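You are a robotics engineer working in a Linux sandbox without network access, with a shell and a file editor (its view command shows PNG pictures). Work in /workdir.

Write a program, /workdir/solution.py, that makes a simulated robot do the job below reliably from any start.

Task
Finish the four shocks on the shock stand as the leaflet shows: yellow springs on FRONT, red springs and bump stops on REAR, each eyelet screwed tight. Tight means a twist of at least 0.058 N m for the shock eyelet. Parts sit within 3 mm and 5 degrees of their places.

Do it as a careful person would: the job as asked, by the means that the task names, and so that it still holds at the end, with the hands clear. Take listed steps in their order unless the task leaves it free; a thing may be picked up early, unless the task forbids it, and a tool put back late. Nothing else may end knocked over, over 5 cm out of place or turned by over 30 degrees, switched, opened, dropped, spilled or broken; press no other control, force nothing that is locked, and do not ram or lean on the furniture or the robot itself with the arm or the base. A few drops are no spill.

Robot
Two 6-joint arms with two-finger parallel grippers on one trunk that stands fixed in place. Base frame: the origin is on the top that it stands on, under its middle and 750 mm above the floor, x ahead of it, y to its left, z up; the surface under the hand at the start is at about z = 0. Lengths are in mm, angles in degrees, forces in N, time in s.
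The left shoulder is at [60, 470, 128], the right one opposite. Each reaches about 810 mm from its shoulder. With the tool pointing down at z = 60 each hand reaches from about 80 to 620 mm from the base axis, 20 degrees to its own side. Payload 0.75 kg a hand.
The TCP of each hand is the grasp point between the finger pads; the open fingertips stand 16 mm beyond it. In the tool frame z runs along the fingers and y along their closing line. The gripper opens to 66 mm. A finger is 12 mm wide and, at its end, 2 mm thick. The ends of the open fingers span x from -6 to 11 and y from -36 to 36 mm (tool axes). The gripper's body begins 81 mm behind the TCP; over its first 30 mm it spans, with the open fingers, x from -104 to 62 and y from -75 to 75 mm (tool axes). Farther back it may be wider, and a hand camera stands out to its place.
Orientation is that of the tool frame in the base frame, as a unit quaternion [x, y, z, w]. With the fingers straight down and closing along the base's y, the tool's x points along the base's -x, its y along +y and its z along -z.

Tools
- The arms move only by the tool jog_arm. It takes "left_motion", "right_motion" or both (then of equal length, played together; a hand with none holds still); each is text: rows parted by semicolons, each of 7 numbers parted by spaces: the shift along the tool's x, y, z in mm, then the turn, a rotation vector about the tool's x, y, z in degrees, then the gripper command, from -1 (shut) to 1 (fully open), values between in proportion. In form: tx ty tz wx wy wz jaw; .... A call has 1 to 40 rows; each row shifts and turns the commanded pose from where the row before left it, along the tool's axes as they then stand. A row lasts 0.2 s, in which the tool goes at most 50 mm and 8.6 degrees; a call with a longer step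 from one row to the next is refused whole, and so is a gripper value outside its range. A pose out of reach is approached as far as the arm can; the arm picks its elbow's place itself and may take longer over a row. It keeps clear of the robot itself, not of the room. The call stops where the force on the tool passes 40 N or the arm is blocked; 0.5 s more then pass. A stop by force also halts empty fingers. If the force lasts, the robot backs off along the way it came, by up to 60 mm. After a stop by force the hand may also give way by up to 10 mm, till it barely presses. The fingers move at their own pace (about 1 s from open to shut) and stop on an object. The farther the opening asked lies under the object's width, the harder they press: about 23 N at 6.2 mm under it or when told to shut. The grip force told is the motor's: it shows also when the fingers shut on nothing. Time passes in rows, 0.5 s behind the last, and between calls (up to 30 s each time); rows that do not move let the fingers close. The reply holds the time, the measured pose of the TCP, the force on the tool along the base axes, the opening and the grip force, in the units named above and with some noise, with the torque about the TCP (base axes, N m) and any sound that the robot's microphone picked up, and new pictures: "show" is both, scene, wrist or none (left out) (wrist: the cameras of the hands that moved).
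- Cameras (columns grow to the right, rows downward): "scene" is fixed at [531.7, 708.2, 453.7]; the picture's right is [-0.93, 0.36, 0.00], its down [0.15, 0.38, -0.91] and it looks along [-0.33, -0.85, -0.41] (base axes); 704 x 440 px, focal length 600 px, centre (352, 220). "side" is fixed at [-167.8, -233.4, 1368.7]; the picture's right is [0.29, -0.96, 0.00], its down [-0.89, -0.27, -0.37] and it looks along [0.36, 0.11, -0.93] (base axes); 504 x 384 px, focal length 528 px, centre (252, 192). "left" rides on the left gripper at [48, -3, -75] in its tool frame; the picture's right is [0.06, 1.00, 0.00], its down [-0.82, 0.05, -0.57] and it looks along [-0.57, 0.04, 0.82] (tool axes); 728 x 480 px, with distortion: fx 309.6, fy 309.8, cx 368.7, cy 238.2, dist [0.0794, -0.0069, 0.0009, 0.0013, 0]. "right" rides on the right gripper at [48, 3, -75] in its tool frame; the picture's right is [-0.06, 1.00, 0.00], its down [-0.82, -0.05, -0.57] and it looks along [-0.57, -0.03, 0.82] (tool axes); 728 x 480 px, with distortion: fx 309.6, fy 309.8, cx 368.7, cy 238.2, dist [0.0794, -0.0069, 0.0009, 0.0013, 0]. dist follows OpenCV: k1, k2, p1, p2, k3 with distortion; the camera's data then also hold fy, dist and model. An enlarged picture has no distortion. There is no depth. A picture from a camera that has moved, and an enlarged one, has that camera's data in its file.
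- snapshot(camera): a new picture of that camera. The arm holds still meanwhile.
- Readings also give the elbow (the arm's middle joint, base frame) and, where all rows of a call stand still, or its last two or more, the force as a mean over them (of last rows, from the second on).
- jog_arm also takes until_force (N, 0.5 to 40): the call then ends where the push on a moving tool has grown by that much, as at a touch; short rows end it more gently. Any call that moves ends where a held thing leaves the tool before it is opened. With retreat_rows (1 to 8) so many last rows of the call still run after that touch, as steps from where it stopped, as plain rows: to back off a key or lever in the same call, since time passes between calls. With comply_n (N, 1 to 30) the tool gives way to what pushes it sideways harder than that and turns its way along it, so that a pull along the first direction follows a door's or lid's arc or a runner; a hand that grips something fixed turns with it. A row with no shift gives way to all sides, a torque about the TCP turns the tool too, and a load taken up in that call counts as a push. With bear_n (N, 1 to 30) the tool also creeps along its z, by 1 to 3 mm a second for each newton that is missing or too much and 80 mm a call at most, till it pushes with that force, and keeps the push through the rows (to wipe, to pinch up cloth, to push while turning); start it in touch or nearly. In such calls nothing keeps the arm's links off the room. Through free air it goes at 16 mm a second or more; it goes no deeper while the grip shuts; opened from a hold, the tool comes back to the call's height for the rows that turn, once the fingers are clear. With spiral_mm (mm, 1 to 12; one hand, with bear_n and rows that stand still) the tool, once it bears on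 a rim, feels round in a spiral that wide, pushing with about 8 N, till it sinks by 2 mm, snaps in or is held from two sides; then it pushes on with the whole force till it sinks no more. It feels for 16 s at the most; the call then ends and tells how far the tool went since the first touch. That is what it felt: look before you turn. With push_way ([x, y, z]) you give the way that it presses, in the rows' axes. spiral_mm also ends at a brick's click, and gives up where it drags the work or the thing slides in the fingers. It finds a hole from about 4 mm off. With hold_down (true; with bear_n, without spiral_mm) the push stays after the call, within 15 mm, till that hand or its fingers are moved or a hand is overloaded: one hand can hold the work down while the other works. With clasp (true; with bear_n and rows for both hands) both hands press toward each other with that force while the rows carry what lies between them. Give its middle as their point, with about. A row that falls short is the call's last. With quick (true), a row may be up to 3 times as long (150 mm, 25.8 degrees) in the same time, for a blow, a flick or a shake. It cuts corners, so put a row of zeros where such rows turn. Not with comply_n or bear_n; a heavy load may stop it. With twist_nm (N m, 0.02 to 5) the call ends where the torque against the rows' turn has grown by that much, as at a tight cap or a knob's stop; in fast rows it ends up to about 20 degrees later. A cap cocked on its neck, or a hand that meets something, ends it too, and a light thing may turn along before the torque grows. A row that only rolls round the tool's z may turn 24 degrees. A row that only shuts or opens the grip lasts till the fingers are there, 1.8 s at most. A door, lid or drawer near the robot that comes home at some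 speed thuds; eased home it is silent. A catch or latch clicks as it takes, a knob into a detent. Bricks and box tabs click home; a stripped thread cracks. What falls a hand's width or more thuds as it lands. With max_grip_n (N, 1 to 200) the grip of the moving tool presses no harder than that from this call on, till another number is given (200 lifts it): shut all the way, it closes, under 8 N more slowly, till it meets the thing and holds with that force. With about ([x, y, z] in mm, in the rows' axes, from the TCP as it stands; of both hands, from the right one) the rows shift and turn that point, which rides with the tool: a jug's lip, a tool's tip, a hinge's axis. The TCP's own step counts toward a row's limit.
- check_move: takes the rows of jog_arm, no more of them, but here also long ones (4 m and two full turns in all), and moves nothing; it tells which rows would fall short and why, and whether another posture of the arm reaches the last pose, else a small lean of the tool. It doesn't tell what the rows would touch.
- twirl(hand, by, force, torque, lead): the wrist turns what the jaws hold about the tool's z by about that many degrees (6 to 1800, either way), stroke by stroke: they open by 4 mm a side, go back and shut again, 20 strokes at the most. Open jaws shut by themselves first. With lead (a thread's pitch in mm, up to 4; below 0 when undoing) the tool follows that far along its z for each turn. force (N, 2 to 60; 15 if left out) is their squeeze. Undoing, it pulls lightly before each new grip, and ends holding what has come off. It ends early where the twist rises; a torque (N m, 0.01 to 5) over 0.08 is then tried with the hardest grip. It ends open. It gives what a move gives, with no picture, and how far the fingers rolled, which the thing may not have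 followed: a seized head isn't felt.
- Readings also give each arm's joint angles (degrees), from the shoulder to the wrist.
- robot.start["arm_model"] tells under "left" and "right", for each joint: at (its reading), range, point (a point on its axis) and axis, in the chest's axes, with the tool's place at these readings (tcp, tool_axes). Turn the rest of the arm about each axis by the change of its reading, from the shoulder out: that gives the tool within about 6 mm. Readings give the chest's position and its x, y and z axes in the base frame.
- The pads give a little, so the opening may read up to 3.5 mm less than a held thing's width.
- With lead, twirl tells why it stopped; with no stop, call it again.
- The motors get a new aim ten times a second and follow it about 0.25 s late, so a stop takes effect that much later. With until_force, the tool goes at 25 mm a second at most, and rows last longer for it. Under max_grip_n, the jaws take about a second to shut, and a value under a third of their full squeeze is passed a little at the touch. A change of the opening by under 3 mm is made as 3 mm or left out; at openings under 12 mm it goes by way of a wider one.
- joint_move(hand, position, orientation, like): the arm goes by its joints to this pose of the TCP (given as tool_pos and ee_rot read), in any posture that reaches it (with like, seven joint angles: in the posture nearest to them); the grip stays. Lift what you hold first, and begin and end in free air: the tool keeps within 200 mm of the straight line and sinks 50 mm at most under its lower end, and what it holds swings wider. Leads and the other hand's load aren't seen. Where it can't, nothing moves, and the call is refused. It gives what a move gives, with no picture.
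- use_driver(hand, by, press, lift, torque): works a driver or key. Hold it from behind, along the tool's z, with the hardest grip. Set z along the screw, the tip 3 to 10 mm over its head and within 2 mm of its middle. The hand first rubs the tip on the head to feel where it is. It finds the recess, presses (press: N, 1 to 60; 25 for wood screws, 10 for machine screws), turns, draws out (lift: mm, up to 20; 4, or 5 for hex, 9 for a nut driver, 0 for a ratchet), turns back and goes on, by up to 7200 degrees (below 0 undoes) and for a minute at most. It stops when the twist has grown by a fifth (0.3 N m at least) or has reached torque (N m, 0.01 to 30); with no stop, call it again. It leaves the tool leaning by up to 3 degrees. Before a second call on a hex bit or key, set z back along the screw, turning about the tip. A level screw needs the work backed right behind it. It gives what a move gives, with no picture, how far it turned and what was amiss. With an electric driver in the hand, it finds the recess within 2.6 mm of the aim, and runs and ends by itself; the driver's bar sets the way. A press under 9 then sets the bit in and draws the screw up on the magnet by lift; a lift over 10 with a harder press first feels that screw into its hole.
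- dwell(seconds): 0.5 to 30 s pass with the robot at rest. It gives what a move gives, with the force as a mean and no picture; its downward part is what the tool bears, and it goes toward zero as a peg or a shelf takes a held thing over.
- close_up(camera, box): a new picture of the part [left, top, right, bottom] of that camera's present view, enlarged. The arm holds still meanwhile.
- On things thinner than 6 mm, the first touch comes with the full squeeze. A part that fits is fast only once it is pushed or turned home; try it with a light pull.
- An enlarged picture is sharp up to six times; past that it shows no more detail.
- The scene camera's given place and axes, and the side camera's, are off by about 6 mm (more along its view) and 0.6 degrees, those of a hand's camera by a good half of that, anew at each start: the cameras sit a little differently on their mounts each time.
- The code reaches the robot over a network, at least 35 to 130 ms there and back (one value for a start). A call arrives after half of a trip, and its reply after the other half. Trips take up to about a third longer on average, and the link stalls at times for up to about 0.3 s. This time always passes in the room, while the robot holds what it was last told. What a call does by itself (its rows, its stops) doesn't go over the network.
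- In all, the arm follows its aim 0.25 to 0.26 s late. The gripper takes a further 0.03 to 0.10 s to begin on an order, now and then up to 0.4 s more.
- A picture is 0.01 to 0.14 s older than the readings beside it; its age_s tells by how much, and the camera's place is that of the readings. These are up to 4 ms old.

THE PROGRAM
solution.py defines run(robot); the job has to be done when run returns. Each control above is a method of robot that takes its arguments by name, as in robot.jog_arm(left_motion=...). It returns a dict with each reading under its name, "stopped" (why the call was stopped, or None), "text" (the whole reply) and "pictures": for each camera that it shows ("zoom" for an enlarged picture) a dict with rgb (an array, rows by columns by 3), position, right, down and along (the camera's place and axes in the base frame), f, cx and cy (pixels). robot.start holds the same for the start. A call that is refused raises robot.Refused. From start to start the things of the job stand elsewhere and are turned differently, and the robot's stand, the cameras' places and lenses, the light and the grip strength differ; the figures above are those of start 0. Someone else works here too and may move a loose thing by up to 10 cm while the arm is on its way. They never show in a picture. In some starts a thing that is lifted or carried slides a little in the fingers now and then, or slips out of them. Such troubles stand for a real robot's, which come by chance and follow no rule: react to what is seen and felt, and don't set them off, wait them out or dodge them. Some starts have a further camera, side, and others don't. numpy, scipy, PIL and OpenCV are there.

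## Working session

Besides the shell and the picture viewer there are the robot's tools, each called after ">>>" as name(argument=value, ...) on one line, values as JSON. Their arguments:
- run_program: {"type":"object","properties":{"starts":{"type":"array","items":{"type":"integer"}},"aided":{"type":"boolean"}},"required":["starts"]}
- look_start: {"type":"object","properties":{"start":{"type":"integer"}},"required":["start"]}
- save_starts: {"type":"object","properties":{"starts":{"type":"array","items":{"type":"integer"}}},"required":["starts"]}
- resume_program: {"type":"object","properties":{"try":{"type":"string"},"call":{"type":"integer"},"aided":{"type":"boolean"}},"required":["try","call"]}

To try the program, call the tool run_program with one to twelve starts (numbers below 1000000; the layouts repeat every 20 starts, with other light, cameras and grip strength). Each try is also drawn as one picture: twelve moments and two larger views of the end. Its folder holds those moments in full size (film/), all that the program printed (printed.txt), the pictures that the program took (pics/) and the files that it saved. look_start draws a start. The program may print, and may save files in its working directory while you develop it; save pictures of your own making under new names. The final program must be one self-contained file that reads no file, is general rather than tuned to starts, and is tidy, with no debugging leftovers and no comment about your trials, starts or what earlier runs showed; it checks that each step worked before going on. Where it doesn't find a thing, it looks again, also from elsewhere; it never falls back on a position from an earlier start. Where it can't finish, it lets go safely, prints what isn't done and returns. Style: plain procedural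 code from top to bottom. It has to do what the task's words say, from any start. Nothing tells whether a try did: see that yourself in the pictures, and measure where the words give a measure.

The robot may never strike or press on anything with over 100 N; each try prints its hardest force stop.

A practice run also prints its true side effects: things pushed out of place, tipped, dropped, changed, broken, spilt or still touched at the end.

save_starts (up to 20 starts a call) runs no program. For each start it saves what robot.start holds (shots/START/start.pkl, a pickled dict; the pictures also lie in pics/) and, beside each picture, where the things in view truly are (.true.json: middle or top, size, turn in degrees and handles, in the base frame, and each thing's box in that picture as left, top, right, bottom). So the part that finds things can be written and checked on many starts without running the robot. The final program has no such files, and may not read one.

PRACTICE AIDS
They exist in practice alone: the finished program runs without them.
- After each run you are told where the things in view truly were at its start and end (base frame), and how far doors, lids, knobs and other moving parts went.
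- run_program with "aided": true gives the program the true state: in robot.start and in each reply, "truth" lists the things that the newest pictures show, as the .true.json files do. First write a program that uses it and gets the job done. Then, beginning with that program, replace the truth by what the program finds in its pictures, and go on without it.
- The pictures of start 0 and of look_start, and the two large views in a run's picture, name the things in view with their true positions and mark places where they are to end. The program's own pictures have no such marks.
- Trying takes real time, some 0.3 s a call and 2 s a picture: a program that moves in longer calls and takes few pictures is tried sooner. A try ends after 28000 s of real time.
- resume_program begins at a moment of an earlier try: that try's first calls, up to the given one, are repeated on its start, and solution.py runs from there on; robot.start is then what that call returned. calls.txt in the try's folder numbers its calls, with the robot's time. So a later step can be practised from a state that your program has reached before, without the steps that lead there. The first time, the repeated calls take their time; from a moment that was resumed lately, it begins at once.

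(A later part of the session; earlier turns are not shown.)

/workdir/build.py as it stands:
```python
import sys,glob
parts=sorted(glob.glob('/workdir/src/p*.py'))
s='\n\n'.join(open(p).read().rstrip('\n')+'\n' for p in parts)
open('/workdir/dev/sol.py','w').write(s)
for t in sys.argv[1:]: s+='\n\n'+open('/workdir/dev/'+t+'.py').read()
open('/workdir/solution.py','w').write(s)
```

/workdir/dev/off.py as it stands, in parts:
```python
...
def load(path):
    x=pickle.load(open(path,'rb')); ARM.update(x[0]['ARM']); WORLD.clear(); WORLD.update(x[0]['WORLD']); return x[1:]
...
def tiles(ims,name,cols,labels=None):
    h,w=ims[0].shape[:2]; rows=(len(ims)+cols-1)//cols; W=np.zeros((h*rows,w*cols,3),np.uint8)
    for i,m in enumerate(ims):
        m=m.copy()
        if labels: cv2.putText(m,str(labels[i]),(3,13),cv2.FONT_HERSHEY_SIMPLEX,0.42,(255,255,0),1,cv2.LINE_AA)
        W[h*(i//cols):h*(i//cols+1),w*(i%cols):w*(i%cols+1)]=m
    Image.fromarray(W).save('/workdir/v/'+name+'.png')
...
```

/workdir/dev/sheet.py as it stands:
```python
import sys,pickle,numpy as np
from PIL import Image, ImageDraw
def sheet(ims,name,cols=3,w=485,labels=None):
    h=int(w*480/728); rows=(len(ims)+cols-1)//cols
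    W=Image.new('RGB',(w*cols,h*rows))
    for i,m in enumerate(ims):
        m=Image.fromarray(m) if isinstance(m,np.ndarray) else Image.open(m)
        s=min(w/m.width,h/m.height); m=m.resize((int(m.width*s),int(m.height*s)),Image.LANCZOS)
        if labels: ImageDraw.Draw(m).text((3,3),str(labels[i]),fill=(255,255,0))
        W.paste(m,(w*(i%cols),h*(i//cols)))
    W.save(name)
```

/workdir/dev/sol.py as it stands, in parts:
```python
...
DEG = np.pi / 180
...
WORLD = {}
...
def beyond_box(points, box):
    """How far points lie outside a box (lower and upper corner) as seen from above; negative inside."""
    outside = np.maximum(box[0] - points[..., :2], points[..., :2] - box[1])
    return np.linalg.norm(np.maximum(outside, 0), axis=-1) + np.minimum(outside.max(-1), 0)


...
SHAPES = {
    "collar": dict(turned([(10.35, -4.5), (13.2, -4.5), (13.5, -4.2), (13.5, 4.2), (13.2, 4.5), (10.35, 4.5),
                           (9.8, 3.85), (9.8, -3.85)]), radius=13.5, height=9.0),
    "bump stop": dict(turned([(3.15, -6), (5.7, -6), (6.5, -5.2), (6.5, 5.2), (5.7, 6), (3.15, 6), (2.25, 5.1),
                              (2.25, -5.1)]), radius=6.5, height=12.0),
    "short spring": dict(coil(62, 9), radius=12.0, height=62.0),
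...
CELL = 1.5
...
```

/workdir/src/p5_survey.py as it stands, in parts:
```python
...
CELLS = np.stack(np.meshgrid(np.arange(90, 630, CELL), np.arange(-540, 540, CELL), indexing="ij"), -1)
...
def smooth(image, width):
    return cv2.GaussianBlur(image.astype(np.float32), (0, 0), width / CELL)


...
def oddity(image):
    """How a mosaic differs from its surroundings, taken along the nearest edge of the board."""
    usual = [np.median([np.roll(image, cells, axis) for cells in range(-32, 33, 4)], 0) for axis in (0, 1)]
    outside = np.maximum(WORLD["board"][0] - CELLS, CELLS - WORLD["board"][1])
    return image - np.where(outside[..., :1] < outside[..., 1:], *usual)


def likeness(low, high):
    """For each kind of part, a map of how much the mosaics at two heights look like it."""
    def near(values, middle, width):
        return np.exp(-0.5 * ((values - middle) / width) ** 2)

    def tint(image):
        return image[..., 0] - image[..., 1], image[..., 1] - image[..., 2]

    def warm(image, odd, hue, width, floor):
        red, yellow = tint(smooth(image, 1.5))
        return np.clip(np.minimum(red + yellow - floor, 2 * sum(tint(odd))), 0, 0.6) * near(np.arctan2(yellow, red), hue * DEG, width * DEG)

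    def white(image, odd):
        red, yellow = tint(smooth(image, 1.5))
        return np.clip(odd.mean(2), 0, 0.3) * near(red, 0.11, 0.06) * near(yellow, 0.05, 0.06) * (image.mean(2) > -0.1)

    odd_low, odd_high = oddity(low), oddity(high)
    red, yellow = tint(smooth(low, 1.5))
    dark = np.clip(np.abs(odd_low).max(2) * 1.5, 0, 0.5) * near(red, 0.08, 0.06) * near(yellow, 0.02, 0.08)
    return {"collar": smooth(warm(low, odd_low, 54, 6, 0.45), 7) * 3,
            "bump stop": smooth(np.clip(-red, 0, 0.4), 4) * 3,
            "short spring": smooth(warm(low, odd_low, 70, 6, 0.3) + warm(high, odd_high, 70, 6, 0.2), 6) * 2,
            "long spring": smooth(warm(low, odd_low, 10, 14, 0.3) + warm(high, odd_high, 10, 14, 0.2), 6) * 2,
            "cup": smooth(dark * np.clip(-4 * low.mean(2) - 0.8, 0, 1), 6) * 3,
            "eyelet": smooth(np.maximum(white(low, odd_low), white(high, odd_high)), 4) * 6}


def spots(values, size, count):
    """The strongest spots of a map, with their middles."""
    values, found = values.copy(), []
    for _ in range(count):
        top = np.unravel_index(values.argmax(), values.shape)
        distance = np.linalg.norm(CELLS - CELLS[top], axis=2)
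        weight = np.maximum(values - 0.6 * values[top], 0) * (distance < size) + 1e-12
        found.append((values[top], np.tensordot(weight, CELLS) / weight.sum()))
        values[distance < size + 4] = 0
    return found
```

View /workdir/v/a.png

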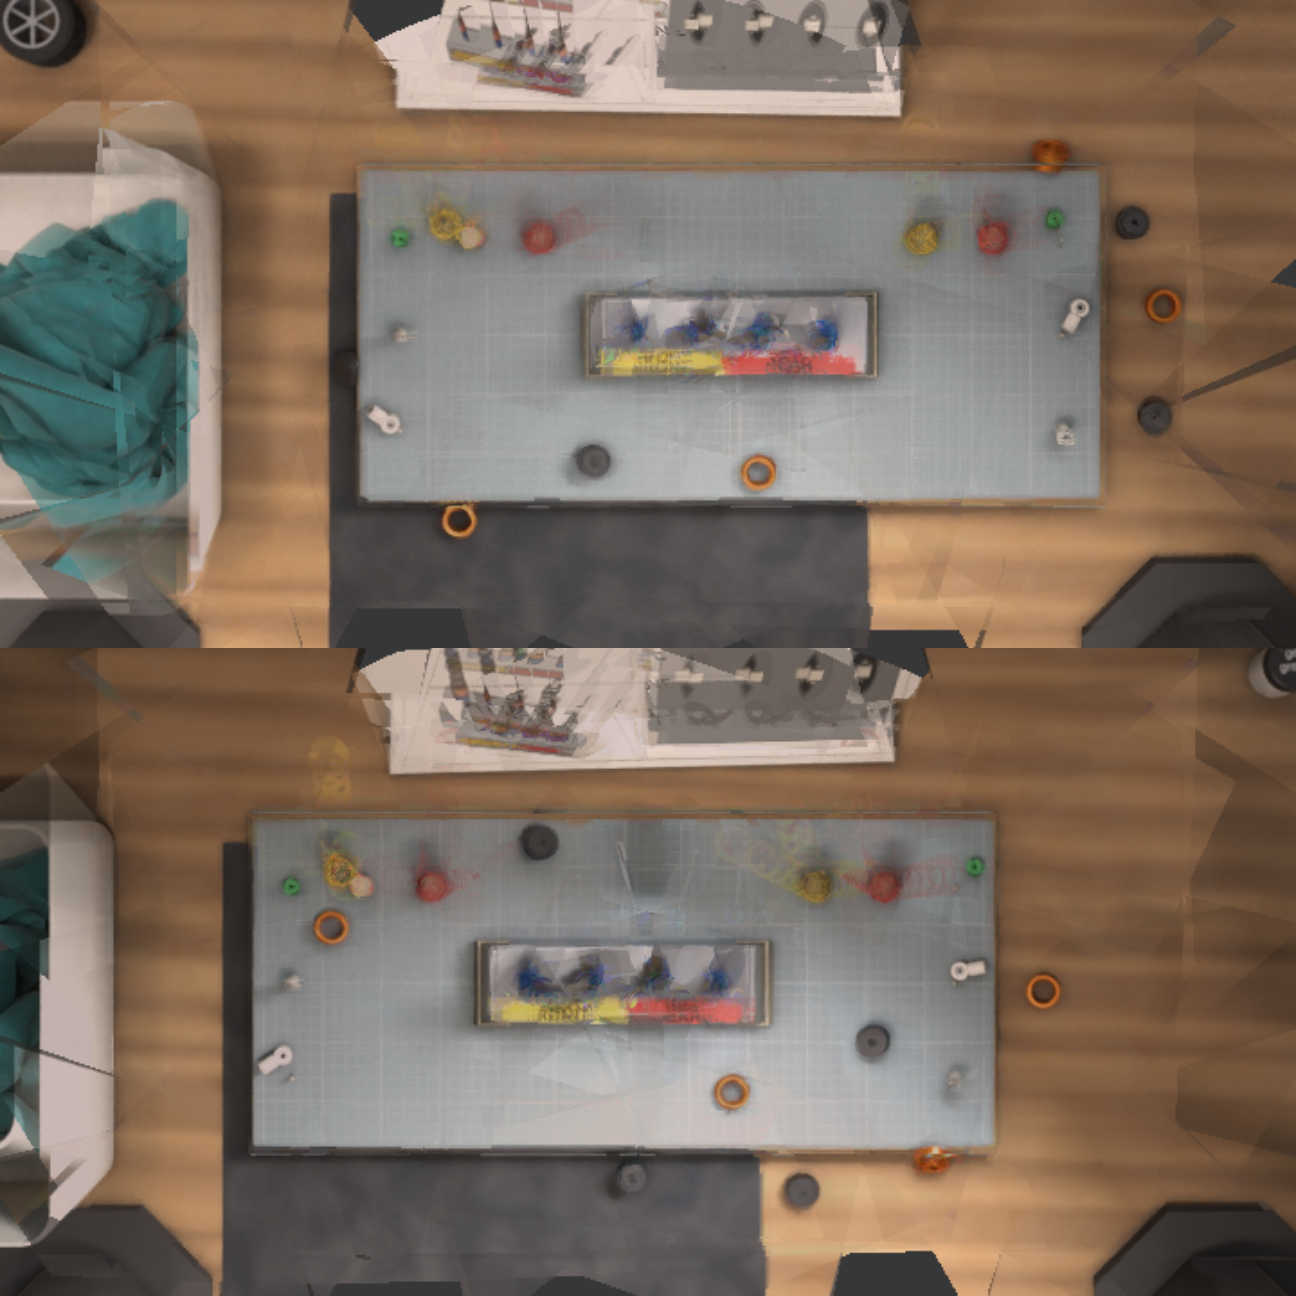

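```bash
cd /workdir && cat dev/t22.py | head -30; cat > dev/t24.py <<'E'
from off import *
cv2.setNumThreads(1)
import collections
rel=collections.defaultdict(list)
for n in range(20,40):
    b,M,T,c=pickle.load(open('/workdir/v/m%d.pkl'%n,'rb'))
    P=np.array([t[1][:2] for t in T]); D=np.linalg.norm(P[:,None]-P,axis=2)+999*np.eye(len(P))
    G=D-np.array([SHAPES[t[0]]['radius'] for t in T])[:,None]-np.array([SHAPES[t[0]]['radius'] for t in T])
    out=[]
    for i in range(len(T)):
        for j in range(i):
            if G[i,j]<22: out.append('%s-%s %.0f'%(T[i][0],T[j][0],G[i,j]))
        if T[i][0] not in('cup','collar'): rel[T[i][0]].append(tuple(np.round(P[i]-c).astype(int)))
    print(n,out)
for k,v in rel.items(): print(k,[(tuple(map(int,a)),b) for a,b in collections.Counter(v).most_common(30)])
E
python3 dev/t24.py
```

```text
from off import *
cv2.setNumThreads(1)
def oddity(image):
    found=[image-np.median([np.roll(image,k,axis) for k in range(-30,31,4)]+[image],0) for axis in (0,1)]
    return np.where((np.abs(found[0]).sum(2)<np.abs(found[1]).sum(2))[...,None],*found)
R={}
for n in range(20,40):
    b,M,T,c=pickle.load(open('/workdir/v/m%d.pkl'%n,'rb')); A=[oddity(m) for m in M[:2]]
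    pickle.dump(A,open('/workdir/v/a%d.pkl'%n,'wb'))
    for kind,P,tl in T+[('peg',np.r_[c+[80,d],22],0) for d in (-218,-160,160,218) if min(np.linalg.norm(t[1][:2]-c-[80,d]) for t in T)>15]:
        d=np.linalg.norm(CELLS-P[:2],axis=2); r={'cup':10,'collar':13,'eyelet':5,'bump stop':5,'peg':7}.get(kind,12); m=(d<r)&(d>(9 if kind=='collar' else -1))
        bg=np.median(M[0][(d>25)&(d<35)],0); where='mat' if P[2]>16 else 'dark' if M[0][(d>16)&(d<22)].mean(1).__lt__(-.6).mean()>.35 else 'wood'
        f=lambda x:[x.mean(),x[0]-x[1],x[1]-x[2]]
        R.setdefault((kind,where,'up' if tl in(0,180) else 'odd'),[]).append(f(M[0][m].mean(0))+f(A[0][m].mean(0))+f(A[1][m].mean(0)))
for k in sorted(R):
    a=np.array(R[k]); print('%-28s %2d'%(' '.join(k),len(a)),' '.join('%5.2f/%5.2f'%(a[:,j].min(),a[:,j].max()) for j in range(9)))
20 ['long spring-collar 22']
21 ['long spring-short spring 20']
22 ['long spring-short spring 18']
23 []
24 ['bump stop-short spring 21']
25 ['bump stop-short spring 21']
26 []
27 ['bump stop-short spring 18']
28 ['bump stop-short spring 17']
29 []
30 []
31 ['bump stop-long spring 19']
32 ['long spring-short spring 21']
33 []
34 []
35 []
36 ['bump stop-short spring 17']
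37 []
38 ['collar-short spring 22']
39 []
short spring [((80, -160), 15), ((80, 218), 13), ((87, -140), 1), ((67, -178), 1), ((89, 238), 1), ((92, 238), 1), ((63, -173), 1), ((80, 240), 1), ((76, 241), 1), ((97, 231), 1), ((80, -185), 1), ((79, 241), 1), ((61, -176), 1), ((93, 237), 1)]
long spring [((80, 160), 17), ((80, -218), 17), ((58, 165), 1), ((65, -201), 1), ((66, 142), 1), ((85, -239), 1), ((65, 176), 1), ((62, -233), 1)]
bump stop [((80, 276), 18), ((80, -276), 12), ((98, 278), 1), ((64, 257), 1), ((100, -287), 1), ((96, -269), 1), ((79, -294), 1), ((71, -285), 1), ((71, -281), 1), ((78, -290), 1), ((96, -293), 1), ((62, -271), 1)]
eyelet [((-80, -276), 15), ((-80, 276), 14), ((0, 276), 8), ((-59, 282), 1), ((-84, -290), 1), ((-70, 290), 1), ((-96, -293), 1), ((-89, 293), 1), ((-93, -293), 1), ((-73, -295), 1), ((-95, -270), 1), ((-83, 294), 1), ((-64, 290), 1), ((-84, 296), 1)]
```

```bash
cd /workdir && python3 - <<'E'
s=open('src/p5_survey.py').read()
a=s.index('def likeness'); b=s.index('def spots')
new='''def likeness(low, high):
    """For each kind of part, a map of how much the mosaics at two heights look like it."""
    def near(values, middle, width):
        return np.exp(-0.5 * ((values - middle) / width) ** 2)

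    def tint(image):
        return image[..., 0] - image[..., 1], image[..., 1] - image[..., 2]

    def warm(image, odd, hue, width, floor):
        red, yellow = tint(smooth(image, 1.5))
        strength = np.clip(np.minimum(red + yellow - floor, 2 * sum(tint(odd))), 0, 0.6)
        return strength * near(np.arctan2(yellow, red), hue * DEG, width * DEG)

    def white(image, odd):
        red, yellow = tint(smooth(image, 1.5))
        return np.clip(odd.mean(2), 0, 0.3) * near(red, 0.11, 0.06) * near(yellow, 0.05, 0.06) * (image.mean(2) > -0.1)

    def without_lines(values):
        steps = [np.round(20 * np.array([np.cos(turn), np.sin(turn)])).astype(int) for turn in np.arange(24) * np.pi / 24]
        lines = [np.minimum(np.roll(values, step, (0, 1)), np.roll(values, -step, (0, 1))) for step in steps]
        return np.maximum(values - 1.3 * np.max(lines, 0), 0)

    odd_low, odd_high = oddity(low), oddity(high)
    red, yellow = tint(smooth(low, 1.5))
    dark = np.clip(np.abs(odd_low).max(2) * 1.5, 0, 0.5) * near(red, 0.08, 0.06) * near(yellow, 0.02, 0.08)
    return {"bump stop": smooth(np.clip(-red, 0, 0.4), 4) * 3,
            "long spring": smooth(warm(low, odd_low, 10, 14, 0.3) + warm(high, odd_high, 10, 14, 0.2), 6) * 2,
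            "short spring": smooth(warm(low, odd_low, 70, 6, 0.3) + warm(high, odd_high, 70, 6, 0.2), 6) * 2,
            "collar": smooth(warm(low, odd_low, 50, 14, 0.5), 10) * 5,
            "eyelet": without_lines(smooth(np.maximum(white(low, odd_low), white(high, odd_high)), 4) * 6),
            "cup": without_lines(smooth(dark * np.clip(-4 * low.mean(2) - 0.8, 0, 1), 7) * 3)}


'''
open('src/p5_survey.py','w').write(s[:a]+new+s[b:])
E
cat > dev/t23.py <<'E'
from off import *
cv2.setNumThreads(1)
NEED={'collar':4,'bump stop':2,'short spring':2,'long spring':2,'cup':4,'eyelet':4}; S={k:[] for k in NEED}
for n in range(20,40):
    b,M,T,c=pickle.load(open('/workdir/v/m%d.pkl'%n,'rb')); WORLD['board']=b
    T=[t for t in T]
    for d in (-276,276):
        for x in (0,-80):
            if not any(t[0]=='eyelet' and np.linalg.norm(t[1][:2]-c-[x,d])<30 for t in T): T.append(('eyelet',np.r_[c+[x,d],30],-1))
    L=likeness(M[0],M[1]); far=np.maximum(beyond_box(CELLS,b)-45,0); free=(beyond_box(CELLS,(c-[42,126],c+[42,126]))>0)/(1+(far/25)**2)**.7
    for k in L:
        tr=[t for t in T if t[0]==k]; sp=spots(L[k]*free,SHAPES[k]['radius']+SHAPES[k]['height']/4+7,NEED[k]+4)
        for s,p in sp[:NEED[k]]: free=free*(np.linalg.norm(CELLS-p,axis=2)>SHAPES[k]['radius']+12)
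        d=[min(np.linalg.norm(p-t[1][:2])*(1 if t[2]>=0 else .2) for t in tr) for s,p in sp]; good=[(s,e) for (s,p),e in zip(sp,d) if e<14]; bad=[(s,p-c) for (s,p),e in zip(sp,d) if e>=14]
        lo=min(g[0] for g in good) if len(good)>=len(tr) else 0; S[k].append((lo,bad[0][0],max(g[1] for g in good)))
        if lo<1.5*bad[0][0] or S[k][-1][2]>6: print(n,k,np.array(good).T.round(2).tolist(),'false',[(round(float(s),2),p.round().tolist()) for s,p in bad[:2]])
for k in S: a=np.array(S[k]); print(k,'lowest true %.2f median %.2f, highest false %.2f, worst err %.1f'%(a[:,0].min(),np.median(a[:,0]),a[:,1].max(),a[:,2].max()))
E
python3 build.py; time python3 dev/t23.py
```

```text
20 eyelet [[1.08, 1.03, 0.79, 0.73], [0.19, 0.91, 0.05, 0.27]] false [(1.54, [193.0, -204.0]), (0.85, [188.0, 24.0])]
21 short spring [[1.35, 1.06], [3.13, 6.55]] false [(0.32, [174.0, 194.0]), (0.13, [-117.0, 204.0])]
21 eyelet [[1.41, 1.18, 0.98, 0.88], [0.83, 3.81, 0.81, 0.4]] false [(1.64, [179.0, -139.0]), (0.53, [194.0, 150.0])]
21 cup [[1.1, 1.07, 1.01, 0.59], [0.79, 2.14, 0.74, 6.12]] false [(0.28, [-152.0, 44.0]), (0.27, [21.0, 128.0])]
22 collar [[1.49, 1.31, 1.18, 0.53], [0.16, 2.42, 0.48, 1.3]] false [(0.39, [110.0, -356.0]), (0.34, [167.0, -235.0])]
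22 eyelet [[1.25, 0.84, 0.83, 0.79], [3.71, 0.06, 0.65, 0.84]] false [(1.35, [183.0, -209.0]), (0.86, [192.0, 17.0])]
23 collar [[1.21, 0.61, 0.46], [0.75, 1.58, 0.46]] false [(0.5, [168.0, 215.0]), (0.29, [16.0, -361.0])]
23 eyelet [[1.13, 0.84, 0.78, 0.64], [3.6, 0.47, 0.75, 0.72]] false [(1.32, [187.0, -243.0]), (0.41, [196.0, -22.0])]
23 cup [[1.12, 1.11, 1.0, 0.73], [0.51, 0.67, 1.54, 6.74]] false [(0.42, [-47.0, 242.0]), (0.34, [23.0, -127.0])]
24 eyelet [[1.15, 0.93, 0.82, 0.79], [2.67, 0.1, 1.22, 0.97]] false [(1.44, [181.0, -160.0]), (0.62, [214.0, 148.0])]
25 eyelet [[1.22, 1.15, 1.01, 0.88], [3.43, 1.87, 1.4, 0.11]] false [(1.3, [200.0, -132.0]), (0.5, [230.0, 244.0])]
25 cup [[1.12, 1.07, 0.99, 0.37], [1.15, 1.28, 1.39, 10.06]] false [(0.37, [21.0, 128.0]), (0.33, [-20.0, 128.0])]
26 eyelet [[1.36, 0.96, 0.94, 0.93], [2.08, 0.92, 0.06, 1.38]] false [(1.46, [196.0, -174.0]), (0.42, [187.0, 47.0])]
27 collar [[1.87, 1.65, 1.19, 0.66], [1.51, 0.52, 7.5, 0.92]] false [(0.46, [176.0, -231.0]), (0.36, [10.0, -283.0])]
27 eyelet [[1.24, 0.69, 0.68, 0.48], [3.66, 0.73, 1.91, 0.48]] false [(1.25, [202.0, -170.0]), (0.53, [202.0, 219.0])]
28 eyelet [[1.03, 0.98, 0.97, 0.85], [0.14, 1.65, 0.18, 0.13]] false [(1.59, [183.0, -164.0]), (0.86, [186.0, 54.0])]
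29 collar [[1.38, 1.33, 0.35], [0.63, 0.87, 2.51]] false [(0.37, [113.0, -356.0]), (0.32, [187.0, 247.0])]
29 eyelet [[1.02, 0.98, 0.92, 0.91], [0.15, 0.11, 1.35, 0.22]] false [(1.59, [193.0, -178.0]), (0.68, [211.0, 220.0])]
30 eyelet [[1.3, 0.95, 0.93, 0.89], [3.52, 0.69, 1.14, 0.17]] false [(1.62, [189.0, -182.0]), (0.69, [197.0, 206.0])]
30 cup [[1.2, 1.17, 1.07, 0.63], [1.02, 2.65, 1.84, 4.7]] false [(0.47, [104.0, -226.0]), (0.36, [-140.0, -101.0])]
31 eyelet [[1.41, 1.1, 0.98, 0.92], [2.24, 0.43, 0.22, 0.13]] false [(1.5, [190.0, -196.0]), (0.64, [196.0, 26.0])]
32 collar [[1.45, 1.39, 1.17, 1.05], [8.15, 0.74, 0.21, 0.81]] false [(0.58, [121.0, -267.0]), (0.35, [170.0, -292.0])]
32 eyelet [[1.39, 1.01, 0.95, 0.85], [0.57, 0.11, 0.2, 1.7]] false [(1.57, [189.0, -163.0]), (0.75, [193.0, 60.0])]
32 cup [[1.19, 1.15, 1.09, 0.35], [0.71, 0.71, 2.5, 12.08]] false [(0.51, [108.0, -224.0]), (0.38, [-20.0, 128.0])]
33 eyelet [[1.17, 0.94, 0.88, 0.84], [1.36, 0.18, 0.12, 1.25]] false [(1.55, [196.0, -255.0]), (0.73, [191.0, 128.0])]
33 cup [[1.14, 1.14, 1.1, 0.67], [2.77, 2.38, 2.2, 11.83]] false [(0.31, [21.0, -128.0]), (0.28, [-146.0, -101.0])]
34 collar [[1.39, 1.25, 0.67, 0.46], [0.45, 0.98, 0.71, 1.03]] false [(0.44, [158.0, 219.0]), (0.34, [-199.0, -291.0])]
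34 eyelet [[1.01, 0.94, 0.93, 0.84], [3.45, 1.48, 0.98, 0.15]] false [(1.23, [202.0, -135.0]), (0.47, [219.0, 151.0])]
34 cup [[1.08, 1.05, 1.02, 0.82], [1.98, 0.46, 1.21, 6.6]] false [(0.35, [90.0, -232.0]), (0.32, [4.0, -281.0])]
35 eyelet [[1.34, 0.98, 0.94, 0.84], [1.83, 0.28, 0.11, 0.12]] false [(1.55, [193.0, -188.0]), (0.87, [192.0, 205.0])]
36 eyelet [[0.97, 0.94, 0.87, 0.85], [0.05, 0.71, 0.44, 1.25]] false [(1.28, [203.0, -248.0]), (0.55, [228.0, -246.0])]
37 eyelet [[1.18, 0.91, 0.9, 0.9], [3.11, 0.28, 1.66, 0.38]] false [(1.56, [187.0, -146.0]), (0.65, [188.0, 241.0])]
38 collar [[1.59, 1.24, 0.74, 0.41], [3.74, 0.47, 1.64, 1.69]] false [(0.56, [170.0, 242.0]), (0.41, [195.0, 243.0])]
38 eyelet [[1.22, 1.17, 0.83, 0.74], [3.07, 0.65, 0.82, 0.74]] false [(1.27, [200.0, -216.0]), (0.54, [197.0, -4.0])]
38 cup [[1.27, 1.18, 1.04], [2.19, 1.51, 2.47]] false [(0.73, [-167.0, 7.0]), (0.62, [106.0, -226.0])]
39 eyelet [[1.41, 1.28, 0.99, 0.95], [3.94, 0.88, 0.15, 1.01]] false [(1.43, [194.0, -213.0]), (0.46, [187.0, 17.0])]
collar lowest true 0.00 median 0.65, highest false 0.58, worst err 8.2
bump stop lowest true 0.86 median 0.99, highest false 0.25, worst err 2.9
short spring lowest true 1.06 median 1.45, highest false 0.37, worst err 6.6
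long spring lowest true 1.19 median 1.49, highest false 0.35, worst err 4.2
cup lowest true 0.00 median 0.81, highest false 0.73, worst err 12.1
eyelet lowest true 0.48 median 0.85, highest false 1.64, worst err 3.9
real	0m20.594s
user	0m26.956s
sys	0m1.398s
```

```bash
cd /workdir && cat > dev/t24.py <<'E'
from off import *
cv2.setNumThreads(1)
ims=[];lab=[]
for n in (22,23,27,29,34,38):
    b,M,T,c=pickle.load(open('/workdir/v/m%d.pkl'%n,'rb')); WORLD['board']=b
    L=likeness(M[0],M[1]); odd=oddity(M[0])
    for t in T:
        if t[0]!='collar': continue
        i,j=np.round((t[1][:2]-CELLS[0,0])/CELL).astype(int); s=L['collar'][i-3:i+4,j-3:j+4].max()
        d=np.linalg.norm(CELLS-t[1][:2],axis=2); ring=M[0][(d>10)&(d<13)]; bg=M[0][(d>20)&(d<30)]
        f=lambda x:np.array([x.mean(1),x[:,0]-x[:,1],x[:,1]-x[:,2]])
        if s<0.9: print(n,'%.2f'%s,(t[1]-[*c,0]).round(),t[2],np.median(f(ring),1),np.median(f(bg),1))
        ims.append(cv2.resize(np.clip(np.exp(M[0][i-20:i+20,j-20:j+20])*150,0,255).astype(np.uint8),(160,160))); lab.append('%d %.2f'%(n,s))
tiles(ims,'a',8,lab)
E
python3 dev/t24.py
```

```text
22 0.53 [-108.00 -191.00   21.00] 0 [-0.17  0.44  0.55] [ 0.14 -0.01  0.00]
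23 0.19 [-49.00 241.00  21.00] 0 [-0.04  0.27  0.42] [-0.03 -0.01 -0.00]
23 0.46 [-100.00 -213.00   21.00] 0 [-0.31  0.46  0.58] [ 0.09 -0.00  0.01]
23 0.61 [-90.00  26.00  21.00] 0 [-0.27  0.46  0.59] [ 0.12  0.00  0.02]
27 0.66 [-123.00  172.00   21.00] 0 [-0.26  0.47  0.57] [ 0.05 -0.01 -0.00]
29 0.26 [   5.00  224.00   21.00] 0 [-0.12  0.37  0.44] [-0.06 -0.00 -0.00]
29 0.35 [-96.00 -72.00  21.00] 0 [-0.13  0.37  0.48] [ 0.14  0.00  0.01]
34 0.67 [-98.00  50.00  21.00] 0 [-0.34  0.51  0.61] [ 0.14  0.00  0.01]
34 0.46 [-95.00 -18.00  21.00] 0 [-0.26  0.45  0.55] [ 0.15  0.01  0.02]
38 0.41 [-91.00 -91.00  21.00] 0 [-0.19  0.37  0.50] [ 0.24  0.02  0.01]
38 0.74 [  46.00  243.00   21.00] 0 [-0.45  0.52  0.70] [-0.22  0.00  0.01]
```

View /workdir/v/a.png

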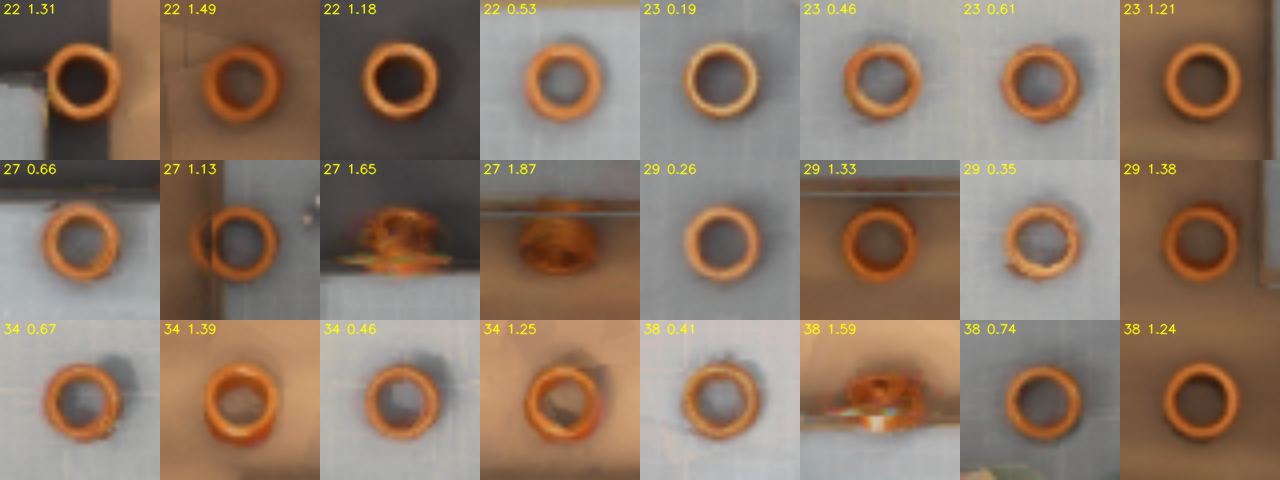

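```bash
cd /workdir && python3 - <<'E'
s=open('src/p5_survey.py').read()
s=s.replace('''"collar": smooth(warm(low, odd_low, 50, 14, 0.5), 10) * 5,''','''"collar": without_lines(smooth(warm(low, odd_low, 52, 12, 0.1), 9) * 5),''')
s=s.replace('''        return np.clip(odd.mean(2), 0, 0.3) * near(red, 0.11, 0.06) * near(yellow, 0.05, 0.06) * (image.mean(2) > -0.1)
''','''        colour = near(red, 0.11, 0.06) * near(yellow, 0.05, 0.06) * (image.mean(2) > -0.1)
        return np.clip(odd.mean(2), 0, 0.3) * colour * np.where(beyond_box(CELLS, WORLD["board"]) < 20, 1, 0.3)
''')
open('src/p5_survey.py','w').write(s)
E
python3 build.py; time python3 dev/t23.py
```

```text
21 short spring [[1.35, 1.06], [3.13, 6.55]] false [(0.32, [174.0, 194.0]), (0.13, [-117.0, 204.0])]
21 collar [[1.28, 1.28, 1.17, 1.09], [0.44, 1.37, 1.8, 0.52]] false [(0.89, [-207.0, 347.0]), (0.61, [-172.0, -120.0])]
21 cup [[1.1, 1.07, 1.01, 0.59], [0.79, 2.14, 0.74, 6.12]] false [(0.28, [-152.0, 44.0]), (0.27, [21.0, 128.0])]
23 collar [[1.2, 1.03, 0.97, 0.8], [2.33, 1.19, 1.71, 0.87]] false [(0.84, [-208.0, 347.0]), (0.45, [164.0, 212.0])]
23 cup [[1.12, 1.11, 1.0, 0.73], [0.51, 0.67, 1.54, 6.74]] false [(0.42, [-47.0, 242.0]), (0.34, [23.0, -127.0])]
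24 collar [[1.84, 1.49, 1.39, 1.26], [1.66, 2.29, 3.34, 2.54]] false [(0.84, [-208.0, 348.0]), (0.67, [78.0, 216.0])]
24 eyelet [[1.15, 0.93, 0.82, 0.79], [2.67, 0.1, 1.22, 0.97]] false [(0.56, [-137.0, -24.0]), (0.39, [181.0, -161.0])]
25 cup [[1.12, 1.07, 0.99, 0.37], [1.15, 1.28, 1.39, 10.06]] false [(0.37, [21.0, 128.0]), (0.33, [-20.0, 128.0])]
27 eyelet [[1.24, 0.69, 0.68, 0.48], [3.66, 0.73, 1.91, 0.48]] false [(0.38, [202.0, -170.0]), (0.32, [-125.0, -290.0])]
28 collar [[1.73, 1.5, 1.2, 1.1], [0.78, 1.17, 3.35, 1.66]] false [(0.89, [-207.0, 347.0]), (0.54, [83.0, 216.0])]
29 collar [[1.29, 1.24, 0.98, 0.81], [1.62, 0.7, 1.14, 1.52]] false [(0.84, [-207.0, 347.0]), (0.77, [79.0, 216.0])]
30 collar [[1.32, 1.26, 1.25, 1.12], [2.77, 1.52, 0.45, 0.39]] false [(0.91, [-207.0, 347.0]), (0.35, [152.0, 214.0])]
30 cup [[1.2, 1.17, 1.07, 0.63], [1.02, 2.65, 1.84, 4.7]] false [(0.47, [104.0, -226.0]), (0.37, [-141.0, -101.0])]
31 collar [[1.44, 1.41, 1.37, 1.17], [1.01, 0.25, 0.66, 0.22]] false [(0.9, [-208.0, 347.0]), (0.49, [154.0, 216.0])]
32 collar [[1.45, 1.37, 1.36, 1.3], [6.55, 0.92, 0.29, 1.78]] false [(0.89, [123.0, -268.0]), (0.39, [-155.0, -270.0])]
32 cup [[1.19, 1.15, 1.09, 0.35], [0.71, 0.71, 2.5, 12.08]] false [(0.51, [108.0, -224.0]), (0.38, [-20.0, 128.0])]
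33 collar [[1.79, 1.23, 1.18, 0.97], [1.25, 1.09, 1.13, 4.43]] false [(0.84, [-207.0, 347.0]), (0.42, [-138.0, 31.0])]
33 cup [[1.14, 1.14, 1.1, 0.67], [2.77, 2.38, 2.2, 11.83]] false [(0.31, [21.0, -128.0]), (0.28, [-146.0, -101.0])]
34 collar [[1.3, 1.19, 1.01, 0.86], [2.56, 0.96, 1.38, 1.04]] false [(0.86, [-208.0, 348.0]), (0.53, [155.0, 219.0])]
34 cup [[1.08, 1.05, 1.02, 0.82], [1.98, 0.46, 1.21, 6.6]] false [(0.35, [90.0, -232.0]), (0.31, [23.0, -128.0])]
35 collar [[1.38, 1.23, 1.19, 1.15], [2.13, 2.08, 3.7, 4.02]] false [(0.9, [-207.0, 348.0]), (0.38, [100.0, 226.0])]
36 collar [[1.83, 1.12, 1.07, 1.06], [0.91, 0.13, 2.02, 1.45]] false [(0.89, [-208.0, 348.0]), (0.63, [83.0, 216.0])]
37 collar [[1.41, 1.34, 1.22, 0.98], [0.38, 0.44, 1.41, 1.63]] false [(0.82, [-209.0, 348.0]), (0.54, [-139.0, -175.0])]
38 collar [[1.67, 1.16, 1.03, 1.02], [3.14, 0.97, 4.5, 0.5]] false [(1.16, [-175.0, -126.0]), (0.84, [-207.0, 349.0])]
38 eyelet [[1.22, 1.17, 0.83, 0.74], [3.07, 0.65, 0.82, 0.74]] false [(0.51, [-134.0, -17.0]), (0.38, [200.0, -216.0])]
38 cup [[1.27, 1.18, 1.03], [2.19, 1.51, 5.18]] false [(0.73, [-167.0, 7.0]), (0.62, [106.0, -226.0])]
collar lowest true 0.80 median 1.10, highest false 1.16, worst err 6.5
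bump stop lowest true 0.86 median 0.99, highest false 0.25, worst err 2.9
short spring lowest true 1.06 median 1.45, highest false 0.37, worst err 6.6
long spring lowest true 1.19 median 1.49, highest false 0.35, worst err 4.2
cup lowest true 0.00 median 0.81, highest false 0.73, worst err 12.1
eyelet lowest true 0.48 median 0.85, highest false 0.56, worst err 3.9
real	0m22.560s
user	0m29.085s
sys	0m1.592s
```

```bash
cd /workdir && python3 - <<'E'
s=open('src/p5_survey.py').read()
s=s.replace('''warm(low, odd_low, 52, 12, 0.1), 9)''','''warm(low, odd_low, 52, 12, np.where(off_board < -5, 0.1, 0.45)), 9)''')
s=s.replace('''np.where(beyond_box(CELLS, WORLD["board"]) < 20, 1, 0.3)''','''np.where(off_board < 20, 1, 0.3)''')
s=s.replace('''    odd_low, odd_high = oddity(low), oddity(high)
''','''    odd_low, odd_high, off_board = oddity(low), oddity(high), beyond_box(CELLS, WORLD["board"])
''')
open('src/p5_survey.py','w').write(s)
E
python3 build.py; python3 dev/t23.py | grep -E "collar|^cup"; cat > dev/t24.py <<'E'
from off import *
cv2.setNumThreads(1)
ims=[];lab=[]
for n in (21,23,25,30,32,33,34,38):
    b,M,T,c=pickle.load(open('/workdir/v/m%d.pkl'%n,'rb')); WORLD['board']=b
    L=likeness(M[0],M[1])
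    for t in T:
        if t[0]!='cup': continue
        i,j=np.round((t[1][:2]-CELLS[0,0])/CELL).astype(int); s=L['cup'][i-3:i+4,j-3:j+4].max()
        if s>0.85: continue
        print(n,'%.2f'%s,(t[1]-[*c,0]).round(),t[2])
        ims.append(cv2.resize(np.clip(np.exp(M[0][i-30:i+30,j-30:j+30])*250,0,255).astype(np.uint8),(240,240))); lab.append('%d %.2f'%(n,s))
tiles(ims,'a',5,lab)
E
python3 dev/t24.py
```

```text
25 collar [[1.9, 1.21, 1.16, 1.02], [1.08, 1.45, 0.19, 2.24]] false [(0.72, [82.0, 213.0]), (0.23, [-103.0, -43.0])]
29 collar [[1.3, 1.25, 0.98, 0.81], [1.63, 0.43, 1.14, 1.52]] false [(0.77, [79.0, 216.0]), (0.29, [113.0, -354.0])]
32 collar [[1.35, 1.32, 1.18, 1.1], [0.33, 5.37, 1.53, 0.83]] false [(0.86, [122.0, -269.0]), (0.41, [-155.0, -270.0])]
collar lowest true 0.80 median 1.09, highest false 0.86, worst err 5.4
cup lowest true 0.00 median 0.81, highest false 0.73, worst err 12.1
21 0.58 [-173.00 -137.00    6.00] 0
23 0.73 [-154.00  235.00    6.00] 0
25 0.29 [-28.00 319.00  13.00] 68
30 0.63 [-153.00  -32.00    6.00] 0
32 0.23 [-151.00  261.00   10.00] 41
33 0.56 [-149.00  125.00   13.00] 67
34 0.81 [  21.00  327.00    6.00] 0
38 0.32 [-161.00   -8.00    6.00] 0
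```

View /workdir/v/a.png

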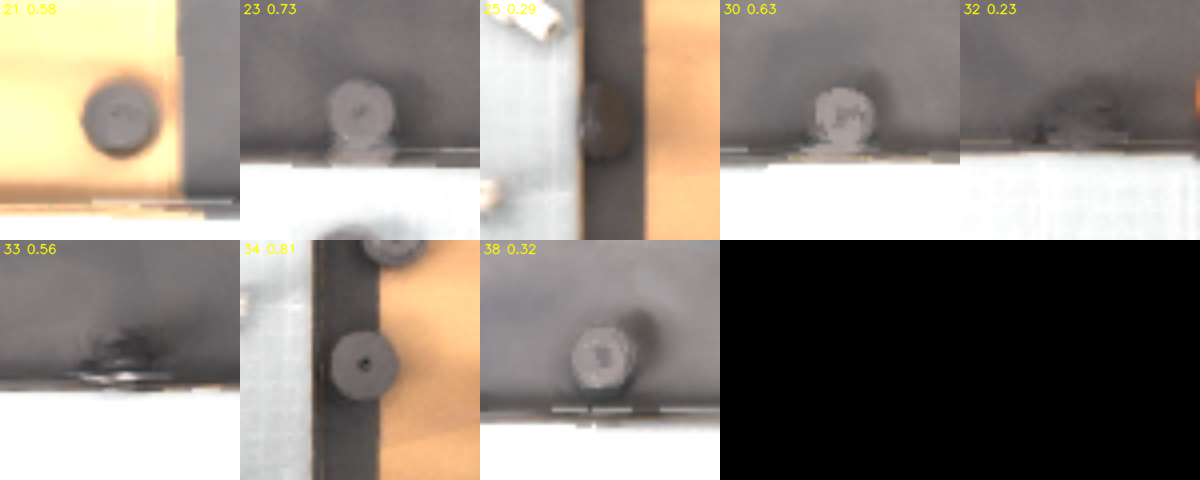

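```bash
cd /workdir; cat dev/e4.py | cut -c1-260; ls runs | tail -8; cat runs/022*/printed.txt | cut -c1-200 | tail -40
```

```text
def run(robot):
    off=cal(robot); hand='right'; a=ARM[hand]; rng=np.random.default_rng(start_no())
    for i in range(45):
        while True:
            T=pose(downward(rng.uniform(-100,140)*DEG,rng.uniform(-35,35)*DEG*(i%2)),[rng.uniform(200,520),rng.uniform(-400,0),rng.uniform(200,260)])
            if within_reach(hand,T): break
        glide(hand,[T],rest=1)
        for k in range(3):
            q=joints(hand,a['aim']); d=rng.choice([-1,1],6)*rng.uniform(0.6,2,6)*DEG
            if q[2]+d[2]>0.15: play(hand,[linkage(hand,q+d*(j+1)/2)[2] for j in range(2)],1)
    dump('log.pkl',(LOG,state()))
024_start32
024_start33
024_start34
024_start35
024_start36
024_start37
024_start38
024_start39
17 [ 0.00 -5.00  0.00] [842, 674, 711, 635, 945, 1298, 1057, 340, 0, 620, 1135, 960, 1166, 941, 1036, 1083, 1062, 740, 712, 950] t 62 56 9
17 [ 0.00  5.00  0.00] [549, 201, 438, 435, 603, 947, 734, 0, 0, 321, 1150, 1111, 1261, 976, 1075, 1331, 1108, 829, 736, 1091] t 59 87 13
```

```bash
cd /workdir && cat dev/e3.py | cut -c1-240; cat runs/020*/printed.txt | cut -c1-170 | head -50; tail -5 runs/020*/calls.txt | head -12 | cut -c1-300
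```

```text
def rows_to(hand,T):
    step=inverse(ARM[hand]['aim'])@T; return ' '.join('%.3f'%v for v in [*step[:3,3],*rotvec(step[:3,:3])/DEG,1])
def run(robot):
    set_up_arms(robot); hand='right'; a=ARM[hand]
    for h in HANDS: sync(h,pose(downward(-SIDE[h]*30*DEG),[220,SIDE[h]*370,260]))
    def edge(R,p0,p1):
        sync(hand,pose(R,p0)); lo,hi=0,1; why=''
        for i in range(7):
            m=(lo+hi)/2; T=pose(R,np.array(p0)*(1-m)+np.array(p1)*m); r=robot.check_move(right_motion=rows_to(hand,T))
            if 'right hand would fall short' in r: hi=m; why=r['right hand would fall short']
            else: lo=m
        P,_,_=linkage(hand,joints(hand,T)); print(T[:3,3],'wrist',P[4],'q',joints(hand,T)/DEG,str(why)[:110])
    for yaw,pitch,y,z in ((0,0,-20,220),(90,0,-20,220),(0,0,-100,220),(0,0,-20,60),(0,-40,-20,200),(0,-40,-100,200),(0,25,-100,200),(0,0,-300,60),(0,0,-440,60)):
        edge(downward(yaw*DEG,pitch*DEG),[330,y,z],[60,y,z])
0 220 ['every row is in reach', 'every row is in reach', '', '', '', '']
0 60 ['every row is in reach', 'every row is in reach', '', '', '', '']
90 220 ['every row is in reach', 'every row is in reach', '', '', '', '']
90 60 ['every row is in reach', 'every row is in reach', '', '', '', '']
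170 220 ['every row is in reach', 'every row is in reach', '', '', '', '']
170 60 ['every row is in reach', 'every row is in reach', '', '', '', '']
 ['stopped', 'text', 'right hand would fall short', 'pictures']
 None ['stopped', 'text', 'clock', 'right_tool_pos', 'right_ee_rot', 'right_ft_force', 'right_torque', 'right_finger_gap', 'right_grasp_force', 'right_joint angles', 'rig
 None [44.2, 41.2, 0.0, 37.2, 28.9, 125.7, 56.0]
38 6.7 s check_move
39 6.7 s check_move
40 8.0 s jog_arm
41 9.7 s joint_move
42 11.5 s jog_arm
```

```bash
cd /workdir && cat dev/e2.py | cut -c1-240 | head -70; for r in runs/01[5-9]*; do echo == $r; head -c 1500 $r/printed.txt; done | cut -c1-200 | tail -60
```

```text
FR=np.array([0.3,0.4,0.35,0.2,0.25,0.25])*DEG
def jac(hand,q,point):
    P,A,T=linkage(hand,q); return np.cross(A,point-P).T,A.T
def steer(hand,change,rows=2):
    a=ARM[hand]; q=joints(hand,a['read']); s=np.clip(change/(0.05*DEG),-1,1)
    aim=q+change-a['sag']+FR*s; q0=joints(hand,a['aim'])
    play(hand,[linkage(hand,q0+(aim-q0)*(k+1)/rows)[2] for k in range(rows)],1)
    q1=joints(hand,a['read']); moved=np.abs(change)>0.15*DEG
    a['sag']=a['sag']+0.25*(q1-q-change)*moved
def v1(hand,T,tol):
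    a=ARM[hand]
    for n in range(15):
        q=joints(hand,a['read']); e=T[:3,3]-a['read'][:3,3]; w=rotvec(T[:3,:3]@a['read'][:3,:3].T)
        if np.hypot(*e[:2])<tol and abs(e[2])<1.2 and np.linalg.norm(w)<1.0*DEG: break
        J,A=jac(hand,q,a['read'][:3,3])
        best=None
        for use in ([3],[4],[3,4],[1],[1,3,4],[0,4],[0,1,4],[0,3,4,5],[0,1,2,3,4,5]):
            M=np.r_[J[:2]/0.3,J[2:]/0.8,A/(0.6*DEG)][:,use]; b=np.r_[e[:2]/0.3,e[2]/0.8,w/(0.6*DEG)]
            x=np.linalg.lstsq(M,b,rcond=None)[0]; cost=np.sum((M@x-b)**2)+np.array([3,2,5,1.5,2,0.2])[use].sum()
            if best is None or cost<best[0]: c=np.zeros(6); c[use]=x; best=(cost,c)
        steer(hand,best[1])
    return n
def sink(hand,d):
    a=ARM[hand]; q=joints(hand,a['read']); J,A=jac(hand,q,a['read'][:3,3]); c=np.zeros(6); c[1]=-d/J[2,1]; steer(hand,c)
def v2(hand,T,tol):
    a=ARM[hand]; n=0
    for t in range(6):
        for h in (8,4,0):
            G=shift([0,0,h])@T; steer(hand,joints(hand,G)-joints(hand,a['read'])); n+=1
        e=T[:3,3]-a['read'][:3,3]
        if np.hypot(*e[:2])<tol and abs(e[2])<1.5: break
    return n
def run(robot):
    set_up_arms(robot); hand='right'; a=ARM[hand]
    glide('left',[pose(downward(-30*DEG),[220,370,260])]); rng=np.random.default_rng(0)
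    for y in (-103,-20):
      for name in ('v1','v2'):
        R=[]
        for i in range(10):
            T=pose(downward(40*DEG,0),[350,y,165]+rng.normal(size=3)*[2,2,0])
            glide(hand,[shift(rng.normal(size=3)*[10,5,0]+[0,-10,15])@T,shift([0,0,4])@T],rest=1)
            n=(v1 if name=='v1' else v2)(hand,T,0.5); p0=a['read'][:3,3]-T[:3,3]
            if name=='v1': sink(hand,4)
            else: steer(hand,joints(hand,shift([0,0,-4])@T)-joints(hand,a['read']))
            p=a['read'][:3,3]-T[:3,3]; R.append([n,np.hypot(*p0[:2]),*p,np.hypot(*p[:2])])
        R=np.array(R); print(y,name,'n',R[:,0],'\n   lat',R[:,5],'mean',R[:,1:].mean(0),'sd',R[:,2:5].std(0),a['sag']/DEG)
turn [ 0.28 -1.29 25.73] yaw -82.6 lag -0.01 0.06 5.9 22.6 right joints allow a turn about the tool's z of: [40.0, -300.0]
shut [  0.36   0.40  25.81] yaw 96.9 lag -0.12 0.03 5.9 23.3 right joints allow a turn about the tool's z of: [220.0, -120.0]
turn [ 0.38 -1.49 25.51] yaw -82.8 lag 0.12 0.07 5.9 23.6 right joints allow a turn about the tool's z of: [40.0, -300.0]
shut [-0.54 -0.70 26.01] yaw 96.5 lag 0.20 -0.01 5.9 23.2 right joints allow a turn about the tool's z of: [220.0, -120.0]
turn [ 0.08 -0.39 25.63] yaw -83.4 lag 0.28 0.04 5.9== runs/018_start0
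hover 1 [-0.22  0.24 -0.23  0.09 -0.19  0.17]
shut [-0.41 -0.39 -0.30 -0.08 -0.03 -0.02] [ 3.00 -0.10 -0.10] 6.2 15.2 
hover 1 [ 1.58  0.16  3.25  0.06 -0.27 -0.04]
try [ 1.07  3.06  1.25] [ 0.87  2.77 -0.16] 6.2 
hover 1 [-0.53  1.77 -0.96 -0.18  0.13 -0.12]
try [-0.64  4.17 -0.37] [-0.24  4.57 -0.66] 6.2 
hover 1 [ 0.78 -0.34 -0.96 -0.10  0.05  0.04]
try [-0.03  0.87 -0.07] [ 0.16  0.17 -4.90] 6.2 
turn [ 0.17 -0.56 26.40] yaw -89.5 0.06 6.2 15.0 
turn [ 0.07 -1.07 28.03] yaw -90.0 0.05 6.2 19.1 
turn [ 0.27 -0.57 25.62] yaw -89.7 0.06 6.2 15.6 
turn [ 0.07 -0.37 26.84] yaw -89.5 0.05 6.2 19.1 
turn [-0.23 -1.97 25.81] yaw -90.0 0.07 6.2 12.9 
turn [-0.13  0.23 24.64] yaw -89.7 0.01 6.2 14.3 
turn [ 0.06 -1.47 26.41] yaw -90.2 0.07 6.2 15.9 
turn [-0.24  0.04 21.72] yaw -59.7 0.09 9.7 13.1 
more [-0.24  0.04 21.72] yaw -62.6 0.06 9.7 12.8 
hover 2 [-0.22  1.38 -0.61  0.02 -0.04 -0.29]
shut [ 0.08 -0.04 -1.39  0.00 -0.21  0.01] [ 0.00 -1.20  1.90] 6.2 15.0 
hover 0 [ 0.34 -0.44 -1.38 -0.11  0.19  0.03]
try [-0.07  2.27 -0.49] [-0.08  0.27 -4.31] 6.2 
turn [ 1.12 -1.06 25.80] yaw -45.1 0.07 6.2 15.1 
turn [-0.19 -1.67 25.91] yaw -45.2 0.09 6.5 10.4 
turn [ 0.31 -1.78 28.11] yaw -44.5 0.04 6.2 16.9 
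turn [-0.09 -0.97 27.81] yaw -44.9 0.05 6.2 17.6 
turn [ 0.32 -2.08 26.61] yaw -44.8 0.07 6.2 13.6 
turn [-1.49 -0.47 26.22] yaw -44.9 0.02 6.2 17.3 
turn [-0.09 -1.47 24.80] yaw -44.9 0.08 6.5 13.1 
turn [-0.09 -1.07 24.41] yaw -14.7 0.07 6.2 13.1 
more [ 0.01 -1.07 24.41] yaw -17== runs/019_start0
hover 1 [ 0.21  0.33 -0.30 -0.13 -0.02 -0.21]
at [ 0.11  0.11  0.82 -0.03 -0.02 -0.22] [ 0.10  0.60  0.60] 42.1 0.0 
shut [-0.28  0.51  0.22  0.09  0.10 -0.34] [ 1.70 -0.20  4.90] 25.7 10.5 
hover 1 [ 1.69 -0.07  1.76 -0.06  0.04 -0.20]
collar try [ 1.89  2.63  2.26] [ 1.68  2.14 -3.44] 25.7 
hover 1 [-0.51  0.83 -0.12  0.30 -0.01 -0.32]
collar try [ 0.38  2.74 -1.04] [ 1.88  2.34 -4.34] 25.7 
slide -21 [  1.58  -0.17 -15.53   0.17  -0.62  -0.46] [ 0.30 -0.40  8.10] 25.7 10.8 
slide -31 [  1.78  -0.36 -27.92   0.15  -0.52  -0.36] [ 1.60 -0.70  6.80] 21.9 11.0 
slide -42 [  1.78  -0.25 -39.52   0.01  -0.43  -0.15] [ 2.00 -0.60  5.90] 18.9 10.7 

hover 2 [-0.03  0.40 -0.79 -0.06  0.08  0.01]
at [ 0.66  0.48  0.93  0.01 -0.12  0.35] [ 1.50 -0.50  1.60] 42.9 0.1 
shut [ 0.86 -0.42  0.32 -0.32 -0.16  0.11] [ 2.00  1.70  2.60] 26.2 11.0 
hover 1 [ 0.20 -0.57 -1.38 -0.03  0.30 -0.08]
collar try [ 0.50  2.33 -0.18] [ 0.90  1.54 -3.59] 26.5 
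hover 1 [-0.61  1.03 -0.87  0.05 -0.17 -0.09]
collar try [-0.71  0.83  2.13] [-0.11  1.44 -1.78] 26.2 
slide -21 [  0.80  -0.14 -16.79   0.41  -0.46   0.30] [ 0.50  1.00  2.90] 26.2 11.2 
slide -31 [  0.70  -0.03 -24.59   0.53  -0.66   0.16] [ 0.40 -0.50  3.50] 26.2 11.4 
slide -42 [  0.60   0.09 -36.60   0.40  -0.46   0.28] [-1.20 -2.20  1.10] 26.2 11.0 

hover 2 [-58.24  -5.49  19.74  -2.87   0.29   5.48]
at [-40.99 -11.87  10.58  -2.42  -0.52   2.13] [ 1.90  0.70  1.80] 40.2 0.0 
shut [-41.70 -11.37  10.58  -2.42  -0.41   2.13] [ 0.80  0.60  0.
```

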